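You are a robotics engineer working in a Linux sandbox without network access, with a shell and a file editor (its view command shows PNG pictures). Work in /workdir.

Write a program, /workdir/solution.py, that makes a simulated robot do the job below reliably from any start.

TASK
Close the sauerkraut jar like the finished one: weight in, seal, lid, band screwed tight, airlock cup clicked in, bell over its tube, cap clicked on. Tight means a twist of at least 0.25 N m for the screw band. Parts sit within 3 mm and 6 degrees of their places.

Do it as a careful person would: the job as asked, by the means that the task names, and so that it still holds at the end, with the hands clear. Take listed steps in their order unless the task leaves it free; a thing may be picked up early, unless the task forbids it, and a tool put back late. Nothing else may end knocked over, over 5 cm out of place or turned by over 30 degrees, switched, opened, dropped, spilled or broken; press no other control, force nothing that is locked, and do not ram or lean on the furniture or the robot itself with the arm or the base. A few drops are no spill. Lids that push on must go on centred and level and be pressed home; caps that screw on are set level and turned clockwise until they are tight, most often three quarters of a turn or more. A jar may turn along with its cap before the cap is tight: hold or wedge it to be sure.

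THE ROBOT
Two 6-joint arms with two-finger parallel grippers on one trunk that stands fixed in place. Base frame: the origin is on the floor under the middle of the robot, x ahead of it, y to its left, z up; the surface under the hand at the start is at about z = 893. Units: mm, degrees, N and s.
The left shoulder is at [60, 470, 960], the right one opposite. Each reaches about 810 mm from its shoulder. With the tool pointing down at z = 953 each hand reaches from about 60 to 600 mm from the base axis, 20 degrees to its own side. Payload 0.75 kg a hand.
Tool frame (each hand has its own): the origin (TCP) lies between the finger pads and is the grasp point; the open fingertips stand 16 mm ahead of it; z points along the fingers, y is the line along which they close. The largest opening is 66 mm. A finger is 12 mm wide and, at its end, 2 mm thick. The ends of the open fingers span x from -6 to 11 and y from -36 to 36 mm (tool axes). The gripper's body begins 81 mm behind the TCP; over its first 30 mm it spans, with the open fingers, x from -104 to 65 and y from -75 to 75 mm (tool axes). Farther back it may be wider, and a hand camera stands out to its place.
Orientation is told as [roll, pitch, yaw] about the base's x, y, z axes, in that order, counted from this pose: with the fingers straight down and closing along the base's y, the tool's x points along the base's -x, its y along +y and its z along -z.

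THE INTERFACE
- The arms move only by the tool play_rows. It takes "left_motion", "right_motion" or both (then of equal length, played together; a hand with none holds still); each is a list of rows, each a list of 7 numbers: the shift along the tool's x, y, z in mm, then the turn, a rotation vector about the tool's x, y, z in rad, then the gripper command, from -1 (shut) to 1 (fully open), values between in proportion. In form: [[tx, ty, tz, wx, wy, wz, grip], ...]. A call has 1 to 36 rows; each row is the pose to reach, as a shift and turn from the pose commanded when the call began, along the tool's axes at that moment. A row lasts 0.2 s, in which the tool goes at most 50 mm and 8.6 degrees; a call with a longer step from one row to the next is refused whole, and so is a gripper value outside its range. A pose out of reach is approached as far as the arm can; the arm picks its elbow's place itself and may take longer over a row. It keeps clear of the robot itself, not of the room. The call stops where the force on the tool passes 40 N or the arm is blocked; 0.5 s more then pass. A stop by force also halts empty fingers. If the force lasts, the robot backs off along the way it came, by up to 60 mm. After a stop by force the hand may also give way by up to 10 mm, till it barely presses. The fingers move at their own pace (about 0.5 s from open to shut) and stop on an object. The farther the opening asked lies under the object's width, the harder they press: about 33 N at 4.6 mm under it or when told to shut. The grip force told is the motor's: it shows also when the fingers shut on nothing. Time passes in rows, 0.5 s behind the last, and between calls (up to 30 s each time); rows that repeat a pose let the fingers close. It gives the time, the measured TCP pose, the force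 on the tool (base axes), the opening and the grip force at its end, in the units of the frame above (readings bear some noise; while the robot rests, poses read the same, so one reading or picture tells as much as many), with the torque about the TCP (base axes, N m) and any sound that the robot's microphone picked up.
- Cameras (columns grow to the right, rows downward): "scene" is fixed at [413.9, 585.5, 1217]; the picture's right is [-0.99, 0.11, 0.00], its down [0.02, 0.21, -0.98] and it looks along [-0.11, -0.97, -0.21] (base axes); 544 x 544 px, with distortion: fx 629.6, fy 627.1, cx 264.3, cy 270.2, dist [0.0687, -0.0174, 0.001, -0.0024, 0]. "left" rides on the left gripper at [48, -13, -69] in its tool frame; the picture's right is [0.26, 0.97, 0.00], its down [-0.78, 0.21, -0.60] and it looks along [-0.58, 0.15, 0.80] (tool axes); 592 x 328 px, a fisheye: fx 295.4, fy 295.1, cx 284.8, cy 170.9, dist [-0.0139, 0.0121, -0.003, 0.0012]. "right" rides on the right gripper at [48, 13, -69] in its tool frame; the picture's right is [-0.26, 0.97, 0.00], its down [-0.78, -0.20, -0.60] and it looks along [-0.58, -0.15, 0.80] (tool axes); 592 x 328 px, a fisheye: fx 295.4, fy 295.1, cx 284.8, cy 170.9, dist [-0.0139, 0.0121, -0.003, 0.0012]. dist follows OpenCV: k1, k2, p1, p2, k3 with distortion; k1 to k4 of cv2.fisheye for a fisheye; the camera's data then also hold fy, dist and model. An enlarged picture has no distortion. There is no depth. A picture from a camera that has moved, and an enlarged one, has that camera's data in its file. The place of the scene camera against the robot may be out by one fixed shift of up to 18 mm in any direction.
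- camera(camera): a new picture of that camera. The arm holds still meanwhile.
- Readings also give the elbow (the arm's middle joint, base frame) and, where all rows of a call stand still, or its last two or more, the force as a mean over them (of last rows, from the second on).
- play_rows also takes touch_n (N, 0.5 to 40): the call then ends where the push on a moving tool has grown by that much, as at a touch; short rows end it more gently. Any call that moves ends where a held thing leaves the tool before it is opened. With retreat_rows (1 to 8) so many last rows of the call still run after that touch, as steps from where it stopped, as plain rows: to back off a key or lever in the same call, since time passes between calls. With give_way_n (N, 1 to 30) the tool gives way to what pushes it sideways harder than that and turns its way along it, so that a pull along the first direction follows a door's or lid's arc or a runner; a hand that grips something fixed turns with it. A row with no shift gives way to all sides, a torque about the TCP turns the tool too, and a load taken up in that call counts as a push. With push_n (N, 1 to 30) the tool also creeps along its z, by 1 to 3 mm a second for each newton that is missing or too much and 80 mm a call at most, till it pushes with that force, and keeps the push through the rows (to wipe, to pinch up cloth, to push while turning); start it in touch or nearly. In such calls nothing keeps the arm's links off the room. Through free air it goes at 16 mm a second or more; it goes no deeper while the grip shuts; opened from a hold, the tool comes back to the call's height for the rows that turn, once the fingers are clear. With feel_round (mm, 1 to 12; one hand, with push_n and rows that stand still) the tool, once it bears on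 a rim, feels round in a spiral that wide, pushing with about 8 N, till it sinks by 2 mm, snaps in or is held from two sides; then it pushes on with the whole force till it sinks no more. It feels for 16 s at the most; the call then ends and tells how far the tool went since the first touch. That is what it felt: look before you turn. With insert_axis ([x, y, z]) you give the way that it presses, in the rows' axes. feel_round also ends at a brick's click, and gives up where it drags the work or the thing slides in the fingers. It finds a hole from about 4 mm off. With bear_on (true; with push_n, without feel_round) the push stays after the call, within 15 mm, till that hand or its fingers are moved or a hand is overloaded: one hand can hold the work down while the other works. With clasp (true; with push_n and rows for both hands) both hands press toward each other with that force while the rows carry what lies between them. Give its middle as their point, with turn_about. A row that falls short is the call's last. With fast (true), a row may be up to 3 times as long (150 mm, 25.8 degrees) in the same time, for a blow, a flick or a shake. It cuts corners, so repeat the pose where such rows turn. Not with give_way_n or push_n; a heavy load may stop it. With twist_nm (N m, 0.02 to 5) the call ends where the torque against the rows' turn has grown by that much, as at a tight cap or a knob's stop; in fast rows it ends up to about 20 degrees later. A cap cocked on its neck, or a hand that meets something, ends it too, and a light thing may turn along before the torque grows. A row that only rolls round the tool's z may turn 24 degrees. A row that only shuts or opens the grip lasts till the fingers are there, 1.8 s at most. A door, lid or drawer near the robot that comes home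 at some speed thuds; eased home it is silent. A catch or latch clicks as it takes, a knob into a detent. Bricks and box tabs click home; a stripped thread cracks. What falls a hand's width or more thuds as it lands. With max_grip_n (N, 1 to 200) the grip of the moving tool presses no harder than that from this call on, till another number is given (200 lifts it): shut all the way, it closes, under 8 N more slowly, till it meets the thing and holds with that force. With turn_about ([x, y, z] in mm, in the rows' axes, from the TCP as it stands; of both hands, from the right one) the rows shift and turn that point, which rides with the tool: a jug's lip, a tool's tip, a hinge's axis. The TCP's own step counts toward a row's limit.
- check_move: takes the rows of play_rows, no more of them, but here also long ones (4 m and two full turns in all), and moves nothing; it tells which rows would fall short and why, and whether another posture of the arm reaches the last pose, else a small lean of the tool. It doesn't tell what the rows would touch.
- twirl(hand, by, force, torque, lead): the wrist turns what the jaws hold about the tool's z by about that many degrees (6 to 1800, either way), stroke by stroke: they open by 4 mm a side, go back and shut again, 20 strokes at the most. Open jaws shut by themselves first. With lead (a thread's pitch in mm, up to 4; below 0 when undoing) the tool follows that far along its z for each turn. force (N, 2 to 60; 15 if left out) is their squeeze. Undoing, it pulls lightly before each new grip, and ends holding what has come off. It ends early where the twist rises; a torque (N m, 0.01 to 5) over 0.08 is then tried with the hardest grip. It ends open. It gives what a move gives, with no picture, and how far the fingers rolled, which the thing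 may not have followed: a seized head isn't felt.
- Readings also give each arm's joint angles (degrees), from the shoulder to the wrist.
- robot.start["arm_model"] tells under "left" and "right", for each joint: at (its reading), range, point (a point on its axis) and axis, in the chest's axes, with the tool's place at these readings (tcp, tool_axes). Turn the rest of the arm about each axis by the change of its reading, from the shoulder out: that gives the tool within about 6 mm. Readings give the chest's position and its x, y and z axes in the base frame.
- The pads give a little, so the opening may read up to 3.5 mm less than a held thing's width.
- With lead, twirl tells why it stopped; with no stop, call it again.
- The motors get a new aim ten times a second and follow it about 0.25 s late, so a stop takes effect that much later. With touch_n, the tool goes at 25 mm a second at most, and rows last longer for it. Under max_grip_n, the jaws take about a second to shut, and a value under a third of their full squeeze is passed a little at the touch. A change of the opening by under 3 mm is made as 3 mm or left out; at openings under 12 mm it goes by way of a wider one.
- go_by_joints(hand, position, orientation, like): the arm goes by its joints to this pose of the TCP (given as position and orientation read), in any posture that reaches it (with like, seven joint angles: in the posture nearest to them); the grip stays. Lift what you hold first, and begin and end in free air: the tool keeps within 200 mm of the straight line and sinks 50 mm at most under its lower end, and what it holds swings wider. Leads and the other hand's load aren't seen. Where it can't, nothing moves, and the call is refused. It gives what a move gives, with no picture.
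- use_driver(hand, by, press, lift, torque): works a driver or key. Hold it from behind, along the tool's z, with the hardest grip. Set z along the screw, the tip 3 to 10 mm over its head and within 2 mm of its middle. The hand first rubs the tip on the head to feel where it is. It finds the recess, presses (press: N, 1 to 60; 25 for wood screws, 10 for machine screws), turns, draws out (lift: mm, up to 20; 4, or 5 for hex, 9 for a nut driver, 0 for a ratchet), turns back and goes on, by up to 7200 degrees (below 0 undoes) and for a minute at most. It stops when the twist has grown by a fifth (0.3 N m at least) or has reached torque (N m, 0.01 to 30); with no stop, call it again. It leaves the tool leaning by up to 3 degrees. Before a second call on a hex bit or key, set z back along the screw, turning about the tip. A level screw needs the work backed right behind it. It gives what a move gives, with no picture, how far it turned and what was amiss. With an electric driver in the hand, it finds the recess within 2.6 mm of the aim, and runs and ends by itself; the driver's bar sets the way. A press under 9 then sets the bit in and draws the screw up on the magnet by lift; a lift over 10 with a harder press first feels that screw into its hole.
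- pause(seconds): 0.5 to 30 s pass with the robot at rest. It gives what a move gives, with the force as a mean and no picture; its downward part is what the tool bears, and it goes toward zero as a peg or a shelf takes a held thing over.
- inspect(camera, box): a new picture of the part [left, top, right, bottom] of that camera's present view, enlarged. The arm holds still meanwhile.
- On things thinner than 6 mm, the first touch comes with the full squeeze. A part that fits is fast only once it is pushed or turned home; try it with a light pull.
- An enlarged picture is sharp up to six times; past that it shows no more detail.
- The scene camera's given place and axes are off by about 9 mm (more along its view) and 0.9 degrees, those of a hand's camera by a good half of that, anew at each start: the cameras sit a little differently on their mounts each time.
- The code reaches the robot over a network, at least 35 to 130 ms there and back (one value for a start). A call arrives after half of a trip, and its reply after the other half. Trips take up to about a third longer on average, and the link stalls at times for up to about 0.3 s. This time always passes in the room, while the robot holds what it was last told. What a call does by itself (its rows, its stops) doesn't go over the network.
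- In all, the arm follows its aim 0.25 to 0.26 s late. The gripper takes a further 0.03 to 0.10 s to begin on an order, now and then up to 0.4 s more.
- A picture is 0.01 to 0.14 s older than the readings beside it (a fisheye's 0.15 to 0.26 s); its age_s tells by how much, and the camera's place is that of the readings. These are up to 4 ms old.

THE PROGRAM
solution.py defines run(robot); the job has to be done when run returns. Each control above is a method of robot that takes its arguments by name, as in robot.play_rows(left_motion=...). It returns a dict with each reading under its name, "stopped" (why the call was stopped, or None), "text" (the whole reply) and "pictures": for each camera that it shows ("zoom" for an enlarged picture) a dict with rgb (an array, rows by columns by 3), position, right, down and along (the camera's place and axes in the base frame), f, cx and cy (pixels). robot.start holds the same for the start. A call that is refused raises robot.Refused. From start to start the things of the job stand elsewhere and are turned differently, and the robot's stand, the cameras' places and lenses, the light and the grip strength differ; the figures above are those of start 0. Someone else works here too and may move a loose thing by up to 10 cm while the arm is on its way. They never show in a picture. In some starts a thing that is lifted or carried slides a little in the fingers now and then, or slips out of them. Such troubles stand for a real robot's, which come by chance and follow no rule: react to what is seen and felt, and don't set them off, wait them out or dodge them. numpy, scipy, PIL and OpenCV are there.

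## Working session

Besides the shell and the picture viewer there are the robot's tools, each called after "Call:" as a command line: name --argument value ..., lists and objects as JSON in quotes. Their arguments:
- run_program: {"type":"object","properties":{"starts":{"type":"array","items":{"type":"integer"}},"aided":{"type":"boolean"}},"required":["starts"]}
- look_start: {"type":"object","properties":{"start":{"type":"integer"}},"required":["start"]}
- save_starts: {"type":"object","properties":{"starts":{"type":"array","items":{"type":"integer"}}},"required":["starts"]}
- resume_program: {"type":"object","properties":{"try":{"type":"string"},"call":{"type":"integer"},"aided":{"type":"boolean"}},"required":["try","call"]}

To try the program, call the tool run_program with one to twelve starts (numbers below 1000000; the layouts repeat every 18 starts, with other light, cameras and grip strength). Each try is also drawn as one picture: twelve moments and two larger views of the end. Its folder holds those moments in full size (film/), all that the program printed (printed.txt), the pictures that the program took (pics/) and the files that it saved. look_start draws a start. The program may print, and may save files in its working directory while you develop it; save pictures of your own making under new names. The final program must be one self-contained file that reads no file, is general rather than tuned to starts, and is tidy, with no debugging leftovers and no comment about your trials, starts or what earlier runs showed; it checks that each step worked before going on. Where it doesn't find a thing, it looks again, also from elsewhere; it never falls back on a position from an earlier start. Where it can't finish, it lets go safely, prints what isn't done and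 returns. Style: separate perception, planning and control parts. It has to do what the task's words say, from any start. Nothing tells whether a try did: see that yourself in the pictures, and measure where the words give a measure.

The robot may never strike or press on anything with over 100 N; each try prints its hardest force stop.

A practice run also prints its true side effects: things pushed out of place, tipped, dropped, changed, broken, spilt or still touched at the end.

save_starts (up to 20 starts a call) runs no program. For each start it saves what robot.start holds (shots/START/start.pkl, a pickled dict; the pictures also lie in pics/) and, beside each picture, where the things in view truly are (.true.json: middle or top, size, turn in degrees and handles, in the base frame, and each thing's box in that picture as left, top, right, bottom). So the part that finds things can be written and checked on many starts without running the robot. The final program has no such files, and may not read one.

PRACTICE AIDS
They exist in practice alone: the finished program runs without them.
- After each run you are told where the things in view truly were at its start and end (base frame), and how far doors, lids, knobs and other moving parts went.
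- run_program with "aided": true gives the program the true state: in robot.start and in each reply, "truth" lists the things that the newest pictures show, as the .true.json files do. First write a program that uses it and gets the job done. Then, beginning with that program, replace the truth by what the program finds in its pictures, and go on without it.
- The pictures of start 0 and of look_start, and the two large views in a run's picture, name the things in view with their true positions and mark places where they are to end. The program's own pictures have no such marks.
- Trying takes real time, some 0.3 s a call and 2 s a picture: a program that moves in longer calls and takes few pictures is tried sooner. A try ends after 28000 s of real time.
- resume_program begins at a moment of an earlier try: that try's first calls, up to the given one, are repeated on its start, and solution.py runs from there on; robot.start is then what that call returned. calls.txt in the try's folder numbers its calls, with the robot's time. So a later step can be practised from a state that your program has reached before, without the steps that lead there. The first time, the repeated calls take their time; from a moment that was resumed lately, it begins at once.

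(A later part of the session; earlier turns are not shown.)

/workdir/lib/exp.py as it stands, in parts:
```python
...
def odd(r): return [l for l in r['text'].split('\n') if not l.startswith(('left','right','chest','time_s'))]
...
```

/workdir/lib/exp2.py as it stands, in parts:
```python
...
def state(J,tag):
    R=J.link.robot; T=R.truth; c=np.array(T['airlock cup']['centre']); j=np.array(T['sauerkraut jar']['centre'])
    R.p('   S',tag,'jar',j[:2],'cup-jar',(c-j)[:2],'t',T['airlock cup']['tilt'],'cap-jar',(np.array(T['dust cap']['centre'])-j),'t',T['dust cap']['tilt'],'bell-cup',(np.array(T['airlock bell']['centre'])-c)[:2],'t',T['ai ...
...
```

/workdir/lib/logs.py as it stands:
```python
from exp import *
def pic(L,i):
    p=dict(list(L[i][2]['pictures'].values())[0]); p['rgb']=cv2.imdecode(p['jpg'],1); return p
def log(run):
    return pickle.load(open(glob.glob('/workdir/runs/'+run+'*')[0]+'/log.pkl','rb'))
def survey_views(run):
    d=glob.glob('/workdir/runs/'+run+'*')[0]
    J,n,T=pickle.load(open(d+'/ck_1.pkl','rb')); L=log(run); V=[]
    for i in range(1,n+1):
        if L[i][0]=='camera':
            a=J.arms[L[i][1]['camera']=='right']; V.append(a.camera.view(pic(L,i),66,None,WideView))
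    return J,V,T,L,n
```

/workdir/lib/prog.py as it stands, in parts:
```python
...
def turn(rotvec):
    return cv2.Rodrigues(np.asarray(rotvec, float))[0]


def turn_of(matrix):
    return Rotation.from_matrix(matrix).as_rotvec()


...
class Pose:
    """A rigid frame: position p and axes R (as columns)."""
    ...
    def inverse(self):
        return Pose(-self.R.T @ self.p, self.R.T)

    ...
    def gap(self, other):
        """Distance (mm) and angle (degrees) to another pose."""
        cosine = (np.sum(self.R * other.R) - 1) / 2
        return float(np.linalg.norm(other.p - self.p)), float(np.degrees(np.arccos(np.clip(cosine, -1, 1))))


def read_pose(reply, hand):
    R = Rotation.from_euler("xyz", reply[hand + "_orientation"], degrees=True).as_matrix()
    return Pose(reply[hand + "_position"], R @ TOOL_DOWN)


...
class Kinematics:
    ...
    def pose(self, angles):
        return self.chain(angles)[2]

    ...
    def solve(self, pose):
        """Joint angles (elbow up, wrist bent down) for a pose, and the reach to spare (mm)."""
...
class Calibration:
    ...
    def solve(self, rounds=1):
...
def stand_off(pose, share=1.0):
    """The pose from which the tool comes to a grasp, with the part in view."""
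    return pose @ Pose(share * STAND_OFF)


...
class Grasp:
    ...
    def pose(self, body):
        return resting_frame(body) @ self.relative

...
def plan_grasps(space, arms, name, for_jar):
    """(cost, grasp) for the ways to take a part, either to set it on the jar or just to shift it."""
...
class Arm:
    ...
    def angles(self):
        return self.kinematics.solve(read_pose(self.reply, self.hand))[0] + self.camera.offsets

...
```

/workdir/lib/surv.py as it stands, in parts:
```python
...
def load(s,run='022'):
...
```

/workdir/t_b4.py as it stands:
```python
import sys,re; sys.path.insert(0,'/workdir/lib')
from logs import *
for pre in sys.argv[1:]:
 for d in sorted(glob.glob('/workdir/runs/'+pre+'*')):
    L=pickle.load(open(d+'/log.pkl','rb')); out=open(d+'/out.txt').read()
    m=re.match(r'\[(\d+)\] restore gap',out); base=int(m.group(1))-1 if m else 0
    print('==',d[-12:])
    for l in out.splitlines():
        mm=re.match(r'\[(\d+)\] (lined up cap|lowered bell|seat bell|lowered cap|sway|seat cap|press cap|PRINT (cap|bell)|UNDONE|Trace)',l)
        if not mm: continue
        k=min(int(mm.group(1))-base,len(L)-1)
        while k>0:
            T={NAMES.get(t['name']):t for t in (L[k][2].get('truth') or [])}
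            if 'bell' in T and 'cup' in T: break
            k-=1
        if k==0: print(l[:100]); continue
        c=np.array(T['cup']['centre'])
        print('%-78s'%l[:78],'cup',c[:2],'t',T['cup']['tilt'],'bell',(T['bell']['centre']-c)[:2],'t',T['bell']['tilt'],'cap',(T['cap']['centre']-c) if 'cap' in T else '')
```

```bash
cd /workdir; cp good_047.py solution.py; python3 t_cap.py cap 058; python3 t_b4.py 058 | grep -v "press cap" | cut -c1-140; grep -h PRINT runs/058*/out.txt
```

```text
058_start65 0 l lean 29 side  1 ahead err  -0.4 (res -0.6) lateral -0.1 z 41.0 tilt 14 ahead [ 0.7 -0.7] 
058_start74 0 l lean 29 side  1 ahead err   1.0 (res  0.0) lateral  0.1 z 41.0 tilt 14 ahead [ 0.7 -0.7] 
058_start89 0 r lean 57 side -1 ahead err   2.1 (res -0.0) lateral -0.6 z 42.0 tilt 15 ahead [0.5 0.9] 
058_start94 0 l lean 37 side -1 ahead err  -1.0 (res  0.1) lateral -0.2 z 41.0 tilt 14 ahead [ 0.7 -0.7] 
== /058_start65
[441] lowered bell 173.3 [-0.39  0.34 -0.05] 0.24                              cup [422. 107.] t 0 bell [-1.  0.] t 0 cap [  26. -102. -156.
[445] seat bell [-0.56 -0.49 -0.81] 0.21 0.98 0.96 145                         cup [422. 107.] t 0 bell [-1.  0.] t 0 cap [  26. -102. -156.
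[478] lined up cap [ 0.03  0.87 -0.62]                                         cup [422. 107.] t 0 bell [-1.  0.] t 0 cap [ 5. -5. 41.]
[482] lowered cap 186.8 [-0.1   0.03  0.79] 0.16                               cup [422. 107.] t 0 bell [-1.  0.] t 0 cap [ 0. -1. 32.]
[484] sway [-0.16  0.02  0.  ] 0.75 0.63 219 [-3.4  12.67  0.07]               cup [422. 107.] t 0 bell [-1.  0.] t 0 cap [ 1. -1. 30.]
[488] seat cap [-0.18 -0.32  0.71] 0.26 0.95 0.97 152                          cup [422. 107.] t 0 bell [-1.  0.] t 0 cap [ 0.  0. 30.]
[510] UNDONE []                                                                cup [422. 107.] t 0 bell [-1.  0.] t 0 cap [ 0.  0. 29.]
== /058_start71
[263] UNDONE ['band screwed tight', 'cup clicked in', 'bell over the tube', 'c cup [404. 146.] t 90 bell [  35. -384.] t 0 cap [  86. -207. 
== /058_start74
[413] lowered bell 174.8 [ 0.14  0.53 -0.77] 0.49                              cup [417.  96.] t 0 bell [0. 1.] t 0 cap [  82.  -75. -156.]
[417] seat bell [ 0.05  0.15 -1.01] 0.37 1.0 1.0 133                           cup [417.  96.] t 0 bell [0. 0.] t 0 cap [  82.  -75. -156.]
[452] PRINT cap clicked on: the cap is not where it was                        cup [417.  96.] t 0 bell [0. 0.] t 0 cap [  10. -102. -156.]
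[492] lined up cap [0.3  0.27 0.07]                                            cup [417.  96.] t 0 bell [0. 0.] t 0 cap [ 6. -6. 41.]
[495] lowered cap 186.8 [ 0.02 -0.29  0.7 ] 0.93                               cup [417.  96.] t 0 bell [0. 0.] t 0 cap [ 1. -1. 31.]
[497] sway [ 0.72 -1.24  0.  ] 0.68 0.58 204 [  3.56 -16.57  -7.27]            cup [418.  95.] t 1 bell [0. 0.] t 1 cap [ 0. -1. 30.]
[500] sway [ 0.43 -0.12 -0.  ] 0.68 0.58 204 [  3.56 -16.57  -7.27]            cup [417.  96.] t 0 bell [0. 0.] t 0 cap [ 0.  0. 30.]
[504] seat cap [-0.21 -0.21  0.87] 0.38 0.96 0.97 152                          cup [417.  96.] t 0 bell [0. 0.] t 0 cap [ 0.  0. 30.]
[526] UNDONE []                                                                cup [417.  96.] t 0 bell [0. 0.] t 0 cap [ 0.  0. 29.]
== /058_start83
[499] UNDONE ['cup clicked in', 'bell over the tube', 'cap clicked on']        cup [409. 232.] t 180 bell [ -61. -349.] t 0 cap [  39. -227.
== /058_start89
[452] lowered bell 175.3 [0.31 0.26 1.01] 0.87                                 cup [362.  76.] t 0 bell [1. 0.] t 0 cap [ 128. -137. -156.]
[456] seat bell [ 0.21 -0.27 -0.78] 0.34 0.98 0.98 130                         cup [362.  76.] t 0 bell [1. 0.] t 0 cap [ 128. -137. -156.]
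[483] lined up cap [ 0.18 -0.11  0.87]                                         cup [362.  76.] t 0 bell [1. 0.] t 0 cap [-2. -5. 42.]
[488] lowered cap 186.8 [-0.02 -0.23 -0.55] 0.21                               cup [363.  77.] t 0 bell [0. 0.] t 0 cap [ 0.  1. 30.]
[490] sway [ 1.01  1.32 -0.  ] 0.65 0.51 218 [10.76 -5.28 12.66]               cup [363.  78.] t 1 bell [1. 0.] t 1 cap [ 1.  1. 31.]
[493] sway [ 0.38  0.52 -0.  ] 0.65 0.51 218 [10.76 -5.28 12.66]               cup [363.  77.] t 0 bell [0. 0.] t 0 cap [ 0.  1. 31.]
[496] sway [ 0.36  0.1  -0.  ] 0.65 0.51 218 [10.76 -5.28 12.66]               cup [363.  77.] t 0 bell [ 0. -1.] t 0 cap [ 0.  0. 31.]
[500] seat cap [-0.04 -0.21  0.96] 0.51 0.99 0.98 158                          cup [362.  76.] t 0 bell [1. 0.] t 0 cap [ 0.  0. 30.]
[522] UNDONE []                                                                cup [362.  77.] t 0 bell [0. 0.] t 0 cap [ 0.  0. 29.]
== /058_start94
[404] lowered bell 174.3 [ 0.27 -0.24  0.34] 0.18                              cup [396. 102.] t 0 bell [ 0. -1.] t 1 cap [  94.  -94. -156.
[408] seat bell [ 0.22  0.11 -0.59] 0.38 0.97 0.94 142                         cup [396. 102.] t 0 bell [ 0. -1.] t 0 cap [  94.  -94. -156.
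[465] lined up cap [-0.04 -0.23 -0.43]                                         cup [396. 102.] t 0 bell [ 0. -1.] t 0 cap [-6.  6. 41.]
[468] lowered cap 186.8 [ 0.4   0.02 -1.13] 0.38                               cup [396. 102.] t 0 bell [ 0. -1.] t 0 cap [ 0.  0. 31.]
[470] sway [ 0.17 -0.15 -0.  ] 0.83 0.64 224 [-16.04  -2.32   5.78]            cup [396. 102.] t 0 bell [ 0. -1.] t 0 cap [ 0. -1. 30.]
[474] seat cap [ 0.11  0.06 -0.01] 0.27 0.94 0.93 158                          cup [396. 102.] t 0 bell [ 0. -1.] t 0 cap [ 0.  0. 30.]
[494] UNDONE []                                                                cup [396. 102.] t 0 bell [ 0. -1.] t 0 cap [ 0.  0. 29.]
[369] PRINT cup clicked in: the cup did not go straight down
[138] PRINT seal on: the jar has been moved
[246] PRINT band screwed tight: the left arm was off its course
[248] PRINT band screwed tight: the left arm was off its course
[250] PRINT band screwed tight: the left arm was off its course
[252] PRINT band screwed tight: the left arm was off its course
[254] PRINT band screwed tight: the left arm was off its course
[256] PRINT band screwed tight: the left arm was off its course
[258] PRINT band screwed tight: the left arm was off its course
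[260] PRINT band screwed tight: the left arm was off its course
[261] PRINT parking: the left arm was off its course
[452] PRINT cap clicked on: the cap is not where it was
[346] PRINT cup clicked in: the cup slipped out of the fingers
[387] PRINT cup clicked in: the fingers did not get hold of the cup
[406] PRINT cup clicked in: the fingers did not get hold of the cup
[424] PRINT cup clicked in: the fingers did not get hold of the cup
[441] PRINT cup clicked in: the fingers did not get hold of the cup
[460] PRINT cup clicked in: the fingers did not get hold of the cup
[480] PRINT cup clicked in: the fingers did not get hold of the cup
[498] PRINT cup clicked in: the fingers did not get hold of the cup
[96] PRINT weight in: the weight is not where it was
```

```bash
cd /workdir && tail -32 runs/058_start71/out.txt | cut -c1-170; python3 - <<'E'
import sys; sys.path.insert(0,'/workdir/lib')
from logs import *
L=log('058_start71')
for k in range(238,len(L)):
    e=L[k]; r=e[2]
    if e[0]!='play_rows': print(k,e[0]); continue
    h='left' if 'left_motion' in e[1] else 'right'; rows=e[1][h+'_motion']
    print(k,h[0],len(rows),np.round(rows[-1],2),r['stopped'],r[h+'_position'],r[h+'_joint angles'],odd(r)[:2])
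E
```

```text
[235] lined up lid [-0.11  0.09  1.4 ]
[236] load lid [ 0. -0.  0.] turned 0.05 sup 0.96 0.94 121 w 21.1
[238] load lid [-0.   -0.    0.01] turned 0.08 sup 0.98 0.94 123 w 21.1
[238] lowered lid 123.5 [-0.43 -0.81  1.19] 0.18
[243] seat lid [-0.09 -0.04 -0.11] 0.26 0.99 0.95 159
[243] CHECKPOINT 4 243
[243] TIME 346.6 384.0 wall 440.3 cpu 65.94 table 894.6
[243]   ERR jar [-0.07 -0.81  1.47] [0. 0. 1.] tilt 0
[243]   TRUE lid [0. 0.] z [122. 145.] tilt 0 yaw -167.0
[243] grasp band 19.6 left 42.0
[246] PRINT band screwed tight: the left arm was off its course
[246] grasp band 19.6 left 42.0
[248] PRINT band screwed tight: the left arm was off its course
[248] grasp band 19.6 left 42.0
[250] PRINT band screwed tight: the left arm was off its course
[250] grasp band 19.6 left 42.0
[252] PRINT band screwed tight: the left arm was off its course
[252] grasp band 19.6 left 42.0
[254] PRINT band screwed tight: the left arm was off its course
[254] grasp band 19.6 left 42.0
[256] PRINT band screwed tight: the left arm was off its course
[256] grasp band 19.6 left 42.0
[258] PRINT band screwed tight: the left arm was off its course
[258] grasp band 19.6 left 42.0
[260] PRINT band screwed tight: the left arm was off its course
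[261] PRINT parking: the left arm was off its course
[263] UNDONE ['band screwed tight', 'cup clicked in', 'bell over the tube', 'cap clicked on']
[263] TIME 427.2 389.7 wall 475.14 cpu 72.72 table 894.6
[263]   ERR jar [-0.07 -0.81  1.47] [0. 0. 1.] tilt 0
[263]   TRUE weight [1. 0.] z [ 90. 116.] tilt 0 yaw 100.0
[263]   TRUE seal [0. 0.] z [118. 128.] tilt 0 yaw 179.0
[263]   TRUE lid [0. 0.] z [122. 145.] tilt 0 yaw -167.0
238 inspect
239 r 6 [ 2.86 -0.35  2.67 -0.    0.    0.   -1.  ] None [359.0, 73.1, 1045.2] [61.1, 29.6, 0.0, 57.9, 0.2, 55.4, 1.2] []
240 r 2 [ 0.    0.    0.    0.    0.    0.   -0.12] None [358.9, 73.1, 1045.3] [61.1, 29.6, 0.0, 58.0, 0.2, 55.4, 1.2] []
241 r 11 [ -0.98   0.47 -57.35  -0.     0.    -0.    -0.12] None [341.4, 43.5, 1091.5] [61.2, 21.9, 0.0, 61.4, 0.2, 59.7, 1.2] []
242 r 2 [0. 0. 0. 0. 0. 0. 1.] None [341.4, 43.5, 1091.7] [61.2, 21.9, 0.0, 61.4, 0.2, 59.7, 1.2] []
243 inspect
244 r 21 [ 305.39 -118.35 -317.59    0.25    0.59    0.67    1.  ] None [228.1, -397.6, 1159.6] [21.8, -31.1, 0.0, 99.3, 1.5, 109.4, 2.5] []
245 l 2 [0. 0. 0. 0. 0. 0. 1.] None [227.2, 405.8, 1154.8] [19.1, -30.5, 0.0, 99.9, 1.8, 110.9, 0.1] []
246 l 23 [-485.6  -173.02  215.54    0.06   -0.72    0.28    1.  ] None [621.3, 72.7, 934.2] [35.3, 47.0, 0.0, 49.7, -0.1, 42.9, -0.6] []
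247 l 2 [0. 0. 0. 0. 0. 0. 1.] None [621.5, 72.6, 934.4] [35.3, 47.0, 0.0, 49.6, -0.1, 42.9, -0.6] []
248 l 5 [ 5.59  1.92  4.19 -0.01  0.01  0.01  1.  ] None [621.8, 75.0, 930.8] [35.5, 47.2, 0.0, 49.8, -1.7, 43.0, -0.2] []
249 l 2 [0. 0. 0. 0. 0. 0. 1.] None [622.0, 74.6, 930.9] [35.5, 47.2, 0.0, 49.8, -1.6, 42.9, -0.2] []
250 l 5 [ 2.64 -0.29  2.22  0.    0.   -0.    1.  ] None [621.7, 74.7, 927.1] [35.5, 47.2, 0.0, 50.6, -1.8, 42.1, 0.0] []
251 l 2 [0. 0. 0. 0. 0. 0. 1.] None [621.6, 74.8, 926.7] [35.5, 47.2, 0.0, 50.6, -1.8, 42.1, 0.0] []
252 l 5 [ 0.33  0.13 -0.67  0.    0.01  0.    1.  ] None [620.5, 76.0, 925.5] [35.4, 47.2, 0.0, 50.6, -1.4, 42.6, -0.5] []
253 l 2 [0. 0. 0. 0. 0. 0. 1.] None [620.9, 75.5, 927.7] [35.4, 47.2, 0.0, 50.1, -1.4, 43.0, -0.5] []
254 l 5 [-2.02 -0.18 -0.8  -0.   -0.   -0.    1.  ] None [621.4, 74.3, 927.4] [35.4, 47.4, 0.0, 49.9, -1.3, 42.8, -0.4] []
255 l 2 [0. 0. 0. 0. 0. 0. 1.] None [621.4, 74.2, 927.4] [35.4, 47.4, 0.0, 49.9, -1.3, 42.8, -0.4] []
256 l 5 [ 0.53  0.62 -0.42 -0.    0.   -0.    1.  ] None [621.6, 74.6, 926.9] [35.5, 47.4, 0.0, 50.0, -1.7, 42.7, -0.1] []
257 l 2 [0. 0. 0. 0. 0. 0. 1.] None [621.7, 74.9, 926.8] [35.5, 47.4, 0.0, 50.0, -1.6, 42.7, -0.1] []
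258 l 5 [ 0.19  0.27 -0.8   0.    0.   -0.    1.  ] None [621.4, 75.2, 926.5] [35.4, 47.4, 0.0, 50.0, -1.6, 42.9, -0.1] []
259 l 2 [0. 0. 0. 0. 0. 0. 1.] None [621.3, 75.2, 926.3] [35.4, 47.4, 0.0, 50.0, -1.6, 42.9, -0.1] []
260 l 5 [-0.46 -0.09 -0.79 -0.   -0.    0.    1.  ] None [621.3, 76.6, 923.1] [35.3, 47.4, 0.0, 50.6, -1.2, 42.4, -0.6] []
261 l 6 [  9.76  -3.31 -63.48  -0.01   0.13   0.02   1.  ] None [579.1, 99.0, 962.4] [36.3, 38.7, 0.0, 56.0, -3.0, 53.6, 0.1] []
262 l 6 [ 25.76   3.94 -66.87  -0.02   0.12   0.01   1.  ] None [533.9, 134.9, 1007.8] [36.6, 28.7, 0.0, 62.5, -4.4, 63.9, 0.5] []
263 l 19 [ 307.43   50.52 -303.1     0.02    0.46   -0.31    1.  ] None [225.3, 411.1, 1159.8] [18.1, -31.2, 0.0, 99.2, 1.4, 111.5, -0.4] []
```

View /workdir/runs/058_start71/film.png

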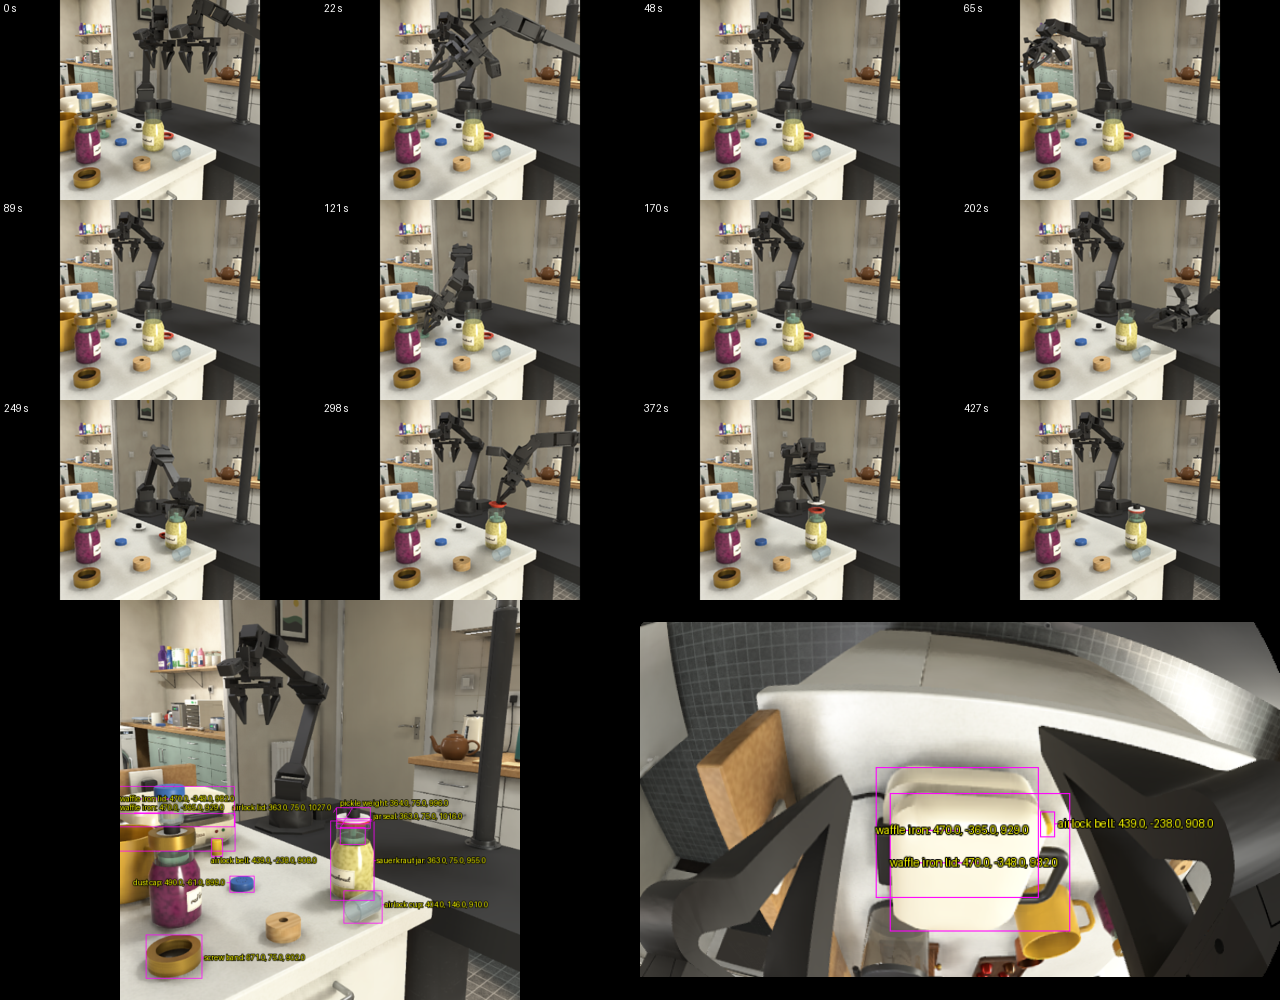

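```bash
cd /workdir && cat > /tmp/a.py <<'E'
import sys; sys.path.insert(0,'/workdir/lib')
from logs import *
L=log('058_start71'); J=pickle.load(open('runs/058_start71/ck_4.pkl','rb'))[0]
a=J.arms[0]; print('slack',a.slack.state.round(2).T,a.adrift,a.camera.errors.round(2))
print('cmd',a.command.p,'read',read_pose(a.reply,'left').p, a.command.gap(read_pose(a.reply,'left')))
g=plan_grasps(J.space,J.arms,'band',True)[0][1]; goal=stand_off(g.pose(J.bodies['band'])); q=a.kinematics.solve(goal)[0]
print('goal',goal.p,q.round(1),(q-a.camera.offsets).round(1), a.kinematics.pose(q-a.camera.offsets).p)
for k in (246,248,260):
    a.reply=L[k][2]; print(k,a.pose.p,a.angles.round(1),a.pose.gap(goal),a.reply['left_contact_force'],a.reply['text'][:0])
# track true command
for h in ('left','right'):
  cmd=read_pose(J.link.start,h)
  for k,e in enumerate(L):
    if e[0]=='play_rows' and h+'_motion' in e[1]:
        r=e[1][h+'_motion'][-1]; cmd=cmd@Pose(r[:3],turn(np.array(r[3:6])))
        if e[2]['stopped']: print(k,'STOP',e[2]['stopped'])
        P=read_pose(e[2],h); A=J.arms[h=='right']
        if h=='left' and (k>240 or len(e[1][h+'_motion'])>14): print(k,h,(cmd.p-P.p).round(1),(A.kinematics.solve(cmd)[0]-A.kinematics.solve(P)[0]).round(1))
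E
python3 /tmp/a.py
```

```text
slack [[ 2.71  1.89 -1.   -1.81  0.86 -0.03]
 [ 0.09  0.64  0.27  0.12  0.24  0.08]] False [ 0.36 -0.   -0.36 -0.26 -0.18  0.2   0.25 -0.27 -0.  ]
cmd [ 230.41826968  400.56072467 1154.75785513] read [ 227.5  404.9 1155.4] (5.268582197102774, 2.5993367644058383)
goal [635.96157908  94.43309873 945.79748577] [33.1 45.5 50.9  0.1 41.5 -0.1] [32.7 45.5 51.3  0.3 41.7 -0.3] [636.63617002  98.47956057 942.63389018]
246 [620.50185492  68.72489985 937.34413597] [35.7 47.  49.4 -0.3 42.5 -0.4] (31.166868367985018, 3.0554572809861478) [-10.4, 7.8, -2.5] 
248 [621.02711005  70.99725446 933.94716752] [35.8 47.2 49.6 -1.8 42.7 -0.2] (30.21104441855472, 3.767719526273444) [-5.4, 4.0, -0.2] 
260 [620.57323057  72.57566147 926.22651497] [35.6 47.4 50.5 -1.3 42.  -0.6] (33.129620161646045, 3.9211538674116038) [9.3, -7.1, 1.3] 
2 left [-2.3 -1.3  6.9] [ 0.4 -0.2 -0.8 -0.4  0.4  0.3]
27 left [ 0.2 -1.8  1.7] [ 0.7  0.3 -0.6 -0.5  0.3  0.4]
42 left [ 1.5 -2.5  1.2] [ 1.4  0.8 -0.8 -0.8  0.5  0.9]
87 left [ 0.3 -2.6  1.6] [ 0.3  0.4 -0.8 -0.3  0.2  0.6]
89 left [ 1.8 -1.7  0.9] [ 1.   0.7 -0.6 -0.7  0.4  0.7]
121 left [ 0.5 -1.  -1.4] [ 0.   0.3 -0.4  0.4 -0.1 -0.4]
134 STOP stopped in row 6 (left hand): the held thing left the tool; the commanded pose is now the measured one
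139 left [ 1.7 -2.  -1.8] [ 1.   0.7 -0.1 -0.6  0.1  0.7]
162 left [ 1.1  0.8 -1.5] [-0.4 -0.2  0.4  0.6 -0.6 -0.2]
179 left [2.1 0.3 2.3] [-0.4 -0.1 -0.1  0.4 -0.4 -0.3]
215 left [ 1.8 -1.1 -1.6] [ 0.7  0.8 -0.2 -0.6  0.2  0.6]
245 left [ 2.1 -2.  -1. ] [ 0.8  0.9 -0.4 -0.5  0.2  0.5]
246 left [2.  0.9 0.6] [-0.1  0.   0.  -0.3 -0.4  0.1]
247 left [1.8 1.  0.4] [-0.1 -0.   0.2 -0.4 -0.5  0.3]
248 left [ 1.4  1.1 -2.8] [-0.1  0.1  0.5 -0.2 -0.8  0.2]
249 left [ 1.2  1.5 -2.9] [-0.1  0.1  0.4 -0.3 -0.5  0.1]
250 left [ 0.9  1.6 -2.5] [-0.2  0.1  0.2  0.2 -0.2 -0.3]
251 left [ 1.   1.5 -2.1] [-0.1  0.1  0.2 -0.  -0.3 -0.1]
252 left [ 1.7  0.8 -0.6] [-0.2  0.2 -0.2  0.1 -0.2 -0.1]
253 left [ 1.3  1.3 -2.8] [-0.2  0.2  0.3  0.1 -0.5 -0.1]
254 left [ 1.5  1.7 -0.6] [-0.2  0.   0.1 -0.2 -0.3  0.1]
255 left [ 1.5  1.8 -0.6] [-0.2  0.   0.2 -0.1 -0.3  0.1]
256 left [ 1.1  2.2 -0.1] [-0.2 -0.2  0.4 -0.1 -0.3  0.1]
257 left [1.  1.9 0. ] [-0.2 -0.1  0.3 -0.1 -0.2  0.1]
258 left [0.9 2.2 0.8] [-0.2 -0.4  0.6 -0.2 -0.5  0. ]
259 left [1.  2.2 1. ] [-0.2 -0.3  0.5 -0.  -0.4 -0.2]
260 left [0.8 0.8 5.1] [ 0.  -0.5  0.1 -0.6 -0.1  0.5]
261 left [1.  2.8 8. ] [-0.2 -1.   0.7 -0.2 -0.5 -0. ]
262 left [0.6 2.4 5.1] [-0.2 -0.7  0.3 -0.  -0.2 -0. ]
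263 left [ 2.7 -1.3 -2.8] [ 0.7  0.9  0.  -0.5 -0.   0.3]
```

```bash
cd /workdir && sed -n '/moving jar/,/the jar has been moved/p' runs/058_start71/out.txt | cut -c1-170; cat > /tmp/a.py <<'E'
import sys; sys.path.insert(0,'/workdir/lib')
from logs import *
L=log('058_start71'); J=pickle.load(open('runs/058_start71/ck_4.pkl','rb'))[0]
J2=pickle.load(open('runs/058_start71/ck_2.pkl','rb'))[0]; print(J2.arms[0].slack.state.T.round(2))
J3=pickle.load(open('runs/058_start71/ck_3.pkl','rb'))[0]; print(J3.arms[0].slack.state.T.round(2))
A=J.arms[0]; h='left'
cmd=read_pose(J.link.start,h)
for k,e in enumerate(L[:244]):
    if e[0]=='play_rows' and h+'_motion' in e[1]:
        r=e[1][h+'_motion'][-1]; cmd=cmd@Pose(r[:3],turn(np.array(r[3:6])))
        P=read_pose(e[2],h)
        if e[2]['stopped']: print(k,'STOP',e[2]['stopped']); cmd=P
        if 124<k<145: 
            T={NAMES.get(t['name']):t for t in (e[2].get('truth') or [])}
            print(k,len(e[1][h+'_motion']),P.p.round(1),(cmd.p-P.p).round(1),(A.kinematics.solve(cmd)[0]-A.kinematics.solve(P)[0]).round(1),e[2]['left_grip_width'],T.get('jar',{}).get('centre'),T.get('jar',{}).get('tilt'))
E=cmd@A.command.inverse(); print(np.degrees(turn_of(E.R)),cmd.p-A.command.p)
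E
python3 /tmp/a.py
```

```text
[119] moving jar left 84.0 [-64.99  40.12   0.15] 6.0
[122] aim jar [-0.86  1.2  -1.6 ] tilt 0.46 sup 0.81 0.73 118 [0.33 0.12 0.17]
[128] neck 54.2 25.1 [ 0.7  -0.45  0.34]
[134] EVENT play_rows [] stopped in row 6 (left hand): the held thing left the tool; the commanded pose is now the measured one
[138] aim jar [ 30.63 -10.92  -0.94] tilt 0.46 sup 0.83 0.79 117 [0.43 0.19 0.24]
[138] PRINT seal on: the jar has been moved
[138] moving jar right 90.0 [-29.87  12.98   0.34] 6.0
[142] aim jar [ 0.07 -1.12 -2.56] tilt 0.63 sup 0.78 0.73 115 [0.35 0.14 0.22]
[147] neck 54.1 25.1 [-0.02 -0.45  0.56]
[158] aim jar [-0.45 -0.26 -2.44] tilt 0.53 sup 0.8 0.72 117 [0.32 0.17 0.23]
[158] grasp seal 9.9 left 30.0
[163] aim seal [ 0.02  0.55 -0.28] tilt 0.23 sup 0.9 0.93 237 [0.23 0.1  0.15]
[165] aim seal [-0.01  0.08 -0.44] tilt 0.15 sup 0.93 0.94 245 [0.14 0.07 0.11]
[176] grip 1.35 8.7 17.2
[178] load seal [-0.12  0.4  -0.44] turned 2.4 sup 0.76 0.84 119 w 8.7
[180] aim jar [0.91 0.02 1.48] tilt 0.37 sup 0.83 0.51 142 [0.09 0.1  0.14]
[182] load seal [ 0.01  0.08 -0.01] turned 0.3 sup 0.76 0.82 117 w 8.7
[184] aim jar [-0.17 -0.92  0.26] tilt 0.11 sup 0.68 0.54 170 [0.08 0.04 0.12]
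[189] lined up seal [ 0.04 -0.03  0.6 ]
[190] load seal [0.07 0.04 0.03] turned 0.1 sup 0.77 0.82 119 w 8.7
[193] load seal [ 0.    0.02 -0.01] turned 0.06 sup 0.82 0.88 119 w 8.7
[193] lowered seal 124.0 [ 1.36 -0.1   0.55] 0.35
[198] seat seal [ 0.13 -0.3   7.1 ] 0.72 1.0 0.99 220
[198] pressing left 12.0
[200] aim jar [ 1.56 -2.07 -0.28] tilt 0.82 sup 0.75 0.67 180 [0.07 0.06 0.16]
[202] aim jar [-0.67  0.85 -0.07] tilt 0.38 sup 0.73 0.58 214 [0.05 0.05 0.1 ]
[206] press seal 4 [ 0.09  0.06 -0.86] [-1.7, 2.3, -0.9] None
[207] press seal 8 [ 0.09  0.25 -1.26] [2.7, -2.8, 8.2] None
[208] press seal 12 [-0.56  0.92 -3.04] [1.2, -2.4, 9.3] None
[209] press seal 16 [-0.49  1.16 -4.73] [2.1, -3.5, 13.0] None
[210] press seal 20 [-0.93  1.37 -6.81] [1.0, -0.1, 14.0] None
[214] seat seal [-0.22  0.6  -1.39] 0.24 1.0 0.96 230
[214] CHECKPOINT 3 214
[214] TIME 341.0 266.0 wall 395.39 cpu 62.88 table 894.46
[214]   ERR jar [ 2.15 -2.56  1.68] [0. 0. 1.] tilt 0
[214]   TRUE seal [0. 1.] z [118. 128.] tilt 0 yaw 179.0
[214] grasp lid 10.8 right 36.0
[218] aim lid [-0.04  0.18  0.34] tilt 0.27 sup 0.78 0.86 176 [0.22 0.05 0.15]
[220] aim lid [-0.1   0.01  0.05] tilt 0.18 sup 0.81 0.87 209 [0.15 0.04 0.09]
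[226] grip 0.52 21.1 18.8
[228] load lid [-1.02 -0.56 -0.25] turned 0.2 sup 0.89 0.93 122 w 21.1
[230] aim jar [-1.8   2.06 -1.43] tilt 0.61 sup 0.78 0.71 143 [0.11 0.06 0.14]
[232] load lid [0.03 0.   0.  ] turned 0.11 sup 0.96 0.93 122 w 21.1
[234] aim jar [-0.25 -0.24  1.14] tilt 0.44 sup 0.72 0.71 120 [0.07 0.09 0.15]
[235] lined up lid [-0.11  0.09  1.4 ]
[236] load lid [ 0. -0.  0.] turned 0.05 sup 0.96 0.94 121 w 21.1
[238] load lid [-0.   -0.    0.01] turned 0.08 sup 0.98 0.94 123 w 21.1
[238] lowered lid 123.5 [-0.43 -0.81  1.19] 0.18
[243] seat lid [-0.09 -0.04 -0.11] 0.26 0.99 0.95 159
[243] CHECKPOINT 4 243
[243] TIME 346.6 384.0 wall 440.3 cpu 65.94 table 894.6
[243]   ERR jar [-0.07 -0.81  1.47] [0. 0. 1.] tilt 0
[243]   TRUE lid [0. 0.] z [122. 145.] tilt 0 yaw -167.0
[243] grasp band 19.6 left 42.0
[246] PRINT band screwed tight: the left arm was off its course
[246] grasp band 19.6 left 42.0
[248] PRINT band screwed tight: the left arm was off its course
[248] grasp band 19.6 left 42.0
[250] PRINT band screwed tight: the left arm was off its course
[250] grasp band 19.6 left 42.0
[252] PRINT band screwed tight: the left arm was off its course
[252] grasp band 19.6 left 42.0
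[254] PRINT band screwed tight: the left arm was off its course
[254] grasp band 19.6 left 42.0
[256] PRINT band screwed tight: the left arm was off its course
[256] grasp band 19.6 left 42.0
[258] PRINT band screwed tight: the left arm was off its course
[258] grasp band 19.6 left 42.0
[260] PRINT band screwed tight: the left arm was off its course
[261] PRINT parking: the left arm was off its course
[263] UNDONE ['band screwed tight', 'cup clicked in', 'bell over the tube', 'cap clicked on']
[263] TIME 427.2 389.7 wall 475.14 cpu 72.72 table 894.6
[263]   ERR jar [-0.07 -0.81  1.47] [0. 0. 1.] tilt 0
[263]   TRUE weight [1. 0.] z [ 90. 116.] tilt 0 yaw 100.0
[263]   TRUE seal [0. 0.] z [118. 128.] tilt 0 yaw 179.0
[263]   TRUE lid [0. 0.] z [122. 145.] tilt 0 yaw -167.0
[[ 0.93  0.77 -0.74 -0.56  0.28  0.74]
 [ 0.06  0.41  0.31  0.27  0.26  0.17]]
[[ 0.17  1.    0.12 -0.31  0.16 -0.03]
 [ 0.1   0.65  0.28  0.12  0.23  0.08]]
125 9 [418.4  41.1 992.5] [ 1.  -0.7  0.2] [-0.2  0.  -0.  -0.6 -0.3  0.2] 66.0 [427.0, 35.0, 955.0] 0
126 4 [418.4  41.  993.7] [ 0.5  0.8 -0.1] [-0.1  0.   0.2 -0.5  0.2  0.3] 66.0 [427.0, 35.0, 955.0] 0
127 4 [418.5  41.5 994.1] [1.2 0.2 0.3] [-0.1  0.1 -0.2 -0.   0.1  0. ] 66.0 [427.0, 35.0, 955.0] 0
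128 2 [418.8  41.7 994.1] [0.9 0.  0.3] [-0.1  0.1 -0.1 -0.1  0.  -0.2] 54.2 [427.0, 35.0, 955.0] 0
129 5 [419.3  41.  996. ] [ 1.3 -0.9 18.5] [-0.1 -1.3 -0.5 -0.9  0.3 -0.2] 54.2 [428.0, 34.0, 957.0] 0
130 4 [419.5  41.5 996. ] [ 1.1 -0.8 17.5] [-0.1 -1.3 -0.5 -0.6  0.3 -0.2] 54.2 [428.0, 35.0, 957.0] 0
131 4 [419.4  40.9 997.3] [ 1.3  0.  16. ] [-0.1 -1.2 -0.5 -0.4  0.4 -0.3] 54.2 [428.0, 34.0, 959.0] 0
132 10 [ 357.4   81.4 1012.3] [-2.5 -0.6  3.5] [ 0.3 -0.6  0.1  0.1 -0.1  0. ] 47.3 [386.0, 64.0, 959.0] 7
133 10 [ 356.4   79.8 1011.9] [ -4.7  -0.9 -13.3] [ 0.5  0.7  0.6  0.6 -0.8  0.6] 47.1 [386.0, 63.0, 959.0] 7
134 STOP stopped in row 6 (left hand): the held thing left the tool; the commanded pose is now the measured one
134 9 [352.6  79.1 985.2] [0. 0. 0.] [0. 0. 0. 0. 0. 0.] 0.0 [393.0, 61.0, 955.0] 0
135 2 [352.6  79.1 985.2] [0. 0. 0.] [-0.  -0.   0.1 -0.1 -0.1  0.1] 65.5 [393.0, 61.0, 955.0] 0
136 10 [309.3  99.7 970.6] [-1.9 -0.9  2.3] [ 0.2 -0.4  0.2 -0.3 -0.2  0.4] 65.5 [393.0, 61.0, 955.0] 0
137 2 [309.3  99.7 970.7] [-1.9 -0.9  2.2] [ 0.2 -0.4  0.1 -0.1 -0.1  0.3] 65.5 [393.0, 61.0, 955.0] 0
139 31 [ 227.9  405.2 1154.4] [ 0.5 -2.6  0.5] [ 1.6  0.5 -0.4 -0.8  0.3  1. ] 65.5 [393.0, 61.0, 955.0] 0
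[-1.51406702 -0.79410313  0.1316178 ] [-2.30642481  2.72775096  1.29137604]
```

```bash
cd /workdir && sed -n '/CHECKPOINT 5/,$p' runs/058_start83/out.txt | cut -c1-150 | head -34; python3 - <<'E'
import sys; sys.path.insert(0,'/workdir/lib')
from logs import *
L=log('058_start83'); last=None
for k in range(300,392):
    e=L[k]; T={NAMES.get(t['name']):t for t in (e[2].get('truth') or [])}
    if 'cup' in T:
        s=(T['cup']['centre'],T['cup']['tilt'])
        if s!=last: print(k,e[0],s,e[2].get('left_grip_width'),e[2].get('right_grip_width'),e[2].get('stopped'))
        last=s
E
sed -n 205,245p src/d_planning.py
```

```text
[302] CHECKPOINT 5 302
[302] TIME 448.1 452.6 wall 609.62 cpu 58.47 table 892.52
[302]   ERR jar [-2.4   1.55  0.16] [0. 0. 1.] tilt 0
[302]   TRUE band [0. 0.] z [113. 132.] tilt 0 yaw -36.0
[302] staging cup 41.44 [] left 19.91 [335.01 189.64 919.26]
[307] aim cup [-0.36  0.12  0.39] tilt 0.37 sup 0.97 0.73 141 [0.05 0.09 0.17]
[309] aim cup [-0.1  -0.13  0.31] tilt 0.36 sup 0.97 0.71 160 [0.04 0.09 0.17]
[316] grip 0.44 8.7 18.2
[318] load cup [ 1.03 -0.22  0.21] turned 1.31 sup 0.95 0.73 92 w 8.7
[320] load cup [ 0.06  0.01 -0.18] turned 0.43 sup 0.93 0.65 87 w 8.7
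[326] aim cup [-0.45  1.58  0.01] tilt 0.85 sup 0.99 0.75 138 [0.05 0.13 0.25]
[326] grasp cup 2.7 left 36.0
[330] aim cup [ 0.93 -0.03  0.53] tilt 0.26 sup 0.99 0.74 168 [0.08 0.05 0.22]
[332] aim cup [ 0.51 -0.07  0.95] tilt 0.14 sup 0.94 0.73 210 [0.05 0.05 0.15]
[341] grip 0.62 32.8 10.4
[343] load cup [-0.08 -0.52  0.52] turned 0.38 sup 0.97 0.7 127 w 32.5
[344] EVENT play_rows [] stopped in row 6 (left hand): the held thing left the tool; the commanded pose is now the measured one
[346] PRINT cup clicked in: the cup slipped out of the fingers
[355] examine left cup [407.5 232.5 909.6] [414.3  203.08 909.6 ] [-0.16  0.99 -0.  ] 0.33 0.3 106
[358] examine left cup [407.5 232.5 909.6] [413.72 273.87 909.44] [-0.2  -0.98 -0.  ] 0.49 0.39 88
[361] examine left cup [502.5 302.5 909.6] [441.96 290.03 909.7 ] [ 0.94  0.33 -0.  ] 0.46 0.51 102
[361] grasp cup 2.7 left 12.0
[365] aim cup [ 7.95  6.17 -0.31] tilt 0.28 sup 0.25 0.24 177 [0.34 0.18 0.57]
[366] aim cup [14.57  8.55 -0.56] tilt 1.67 sup 0.24 0.29 104 [0.54 0.29 0.96]
[367] presence cup 0.89
[369] aim cup [-3.37  2.61  0.49] tilt 0.83 sup 0.3 0.23 224 [0.2  0.12 0.3 ]
[370] aim cup [-49.15   5.46   0.01] tilt 4.65 sup 0.24 0.35 45 [1.5  0.72 1.18]
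[371] presence cup 0.86
[384] grip 0.92 0.0 0.0
[387] PRINT cup clicked in: the fingers did not get hold of the cup
[387] grasp cup 2.7 left 12.0
[390] aim cup [-1.87  0.77  0.38] tilt 1.29 sup 0.24 0.22 173 [0.32 0.2  0.54]
[391] aim cup [-3.61  1.79 -0.13] tilt 1.94 sup 0.34 0.27 96 [0.57 0.31 0.97]
[392] presence cup 0.9
300 play_rows ([542.0, 168.0, 910.0], 90) 66.1 66.1 None
312 play_rows ([542.0, 170.0, 910.0], 90) 19.0 66.1 None
316 play_rows ([543.0, 168.0, 910.0], 90) 8.7 66.1 None
317 play_rows ([542.0, 168.0, 926.0], 90) 8.7 66.1 None
319 play_rows ([367.0, 198.0, 934.0], 90) 8.7 66.1 None
321 play_rows ([366.0, 201.0, 910.0], 90) 8.7 66.1 None
322 play_rows ([367.0, 201.0, 911.0], 90) 8.7 66.1 None
323 play_rows ([366.0, 203.0, 910.0], 90) 18.5 66.1 None
341 play_rows ([367.0, 202.0, 910.0], 90) 32.8 66.1 None
342 play_rows ([366.0, 203.0, 928.0], 90) 32.5 66.1 None
343 inspect ([366.0, 203.0, 928.0], 91) None None None
344 play_rows ([409.0, 232.0, 925.0], 180) 0.0 66.1 stopped in row 6 (left hand): the held thing left the tool; the commanded pose is now the measured one

# ---------------------------------------------------------------- grasps

class Hold:
    """How a part is taken: its width there, the squeeze (N), the places along its axis and the tool's leans.

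    A hold aside from the axis takes a ring by its wall."""

    def __init__(self, width, squeeze, places, leans, aside=0.0, play=14.0):
        self.width, self.squeeze, self.places, self.leans, self.aside = width, squeeze, places, leans, aside
        self.opening = min(FULL_OPENING, width + play)


# For standing parts the place is the height of the fingertips; for lying ones the lean is toward the foot.
STANDING_HOLDS = {
    "weight": Hold(14.5, 25, [14], range(0, 37, 6)),
    "seal": Hold(8.6, 12, [3], range(0, 43, 6), aside=22.7),
    "lid": Hold(21.8, 20, [11], range(0, 49, 6)),
    "band": Hold(62.2, 25, [5], range(0, 49, 6)),
    "cup": Hold(34.0, 12, [48], range(0, 49, 6)),
    "bell": Hold(20.9, 12, [21], range(0, 49, 6)),
    "cap": Hold(39.8, 14, [3], range(0, 43, 6)),
}
LYING_HOLDS = {"cup": Hold(34.0, 12, [45, 35, 55], range(0, 49, 12))}
# Holds that serve only to shift a part on the table.
SHIFTING_HOLDS = {
    "weight": [Hold(14.5, 25, [14], range(42, 61, 6))],
    "lid": [Hold(21.8, 20, [11], range(54, 61, 6))],
    "seal": [Hold(8.6, 12, [5], range(45, 55, 3), aside=22.7)],
    "band": [Hold(62.2, 25, [9, 13], range(48, 64, 2))],
    "cap": [Hold(39.8, 14, [3], (48,)), Hold(39.8, 14, [7], range(48, 58, 3))],
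    "cup": [Hold(34.0, 12, [40, 28, 55], range(-48, 0, 12)), Hold(34.0, 12, [58], range(-24, 37, 12), play=8),
            Hold(10.0, 20, [7.5], range(-48, 0, 12), play=9)],
    "bell": [Hold(20.9, 12, [16], range(54, 67, 6))],
}
TIP_CORNERS = np.array([(8.2, 0, 16), (-1.8, 0, 16)])
STAND_OFF = np.array([8.0, 0.0, -46.0])
CLOSE_OFF, CLOSE_OPENING = 0.45, 44.0


def resting_frame(body):
```

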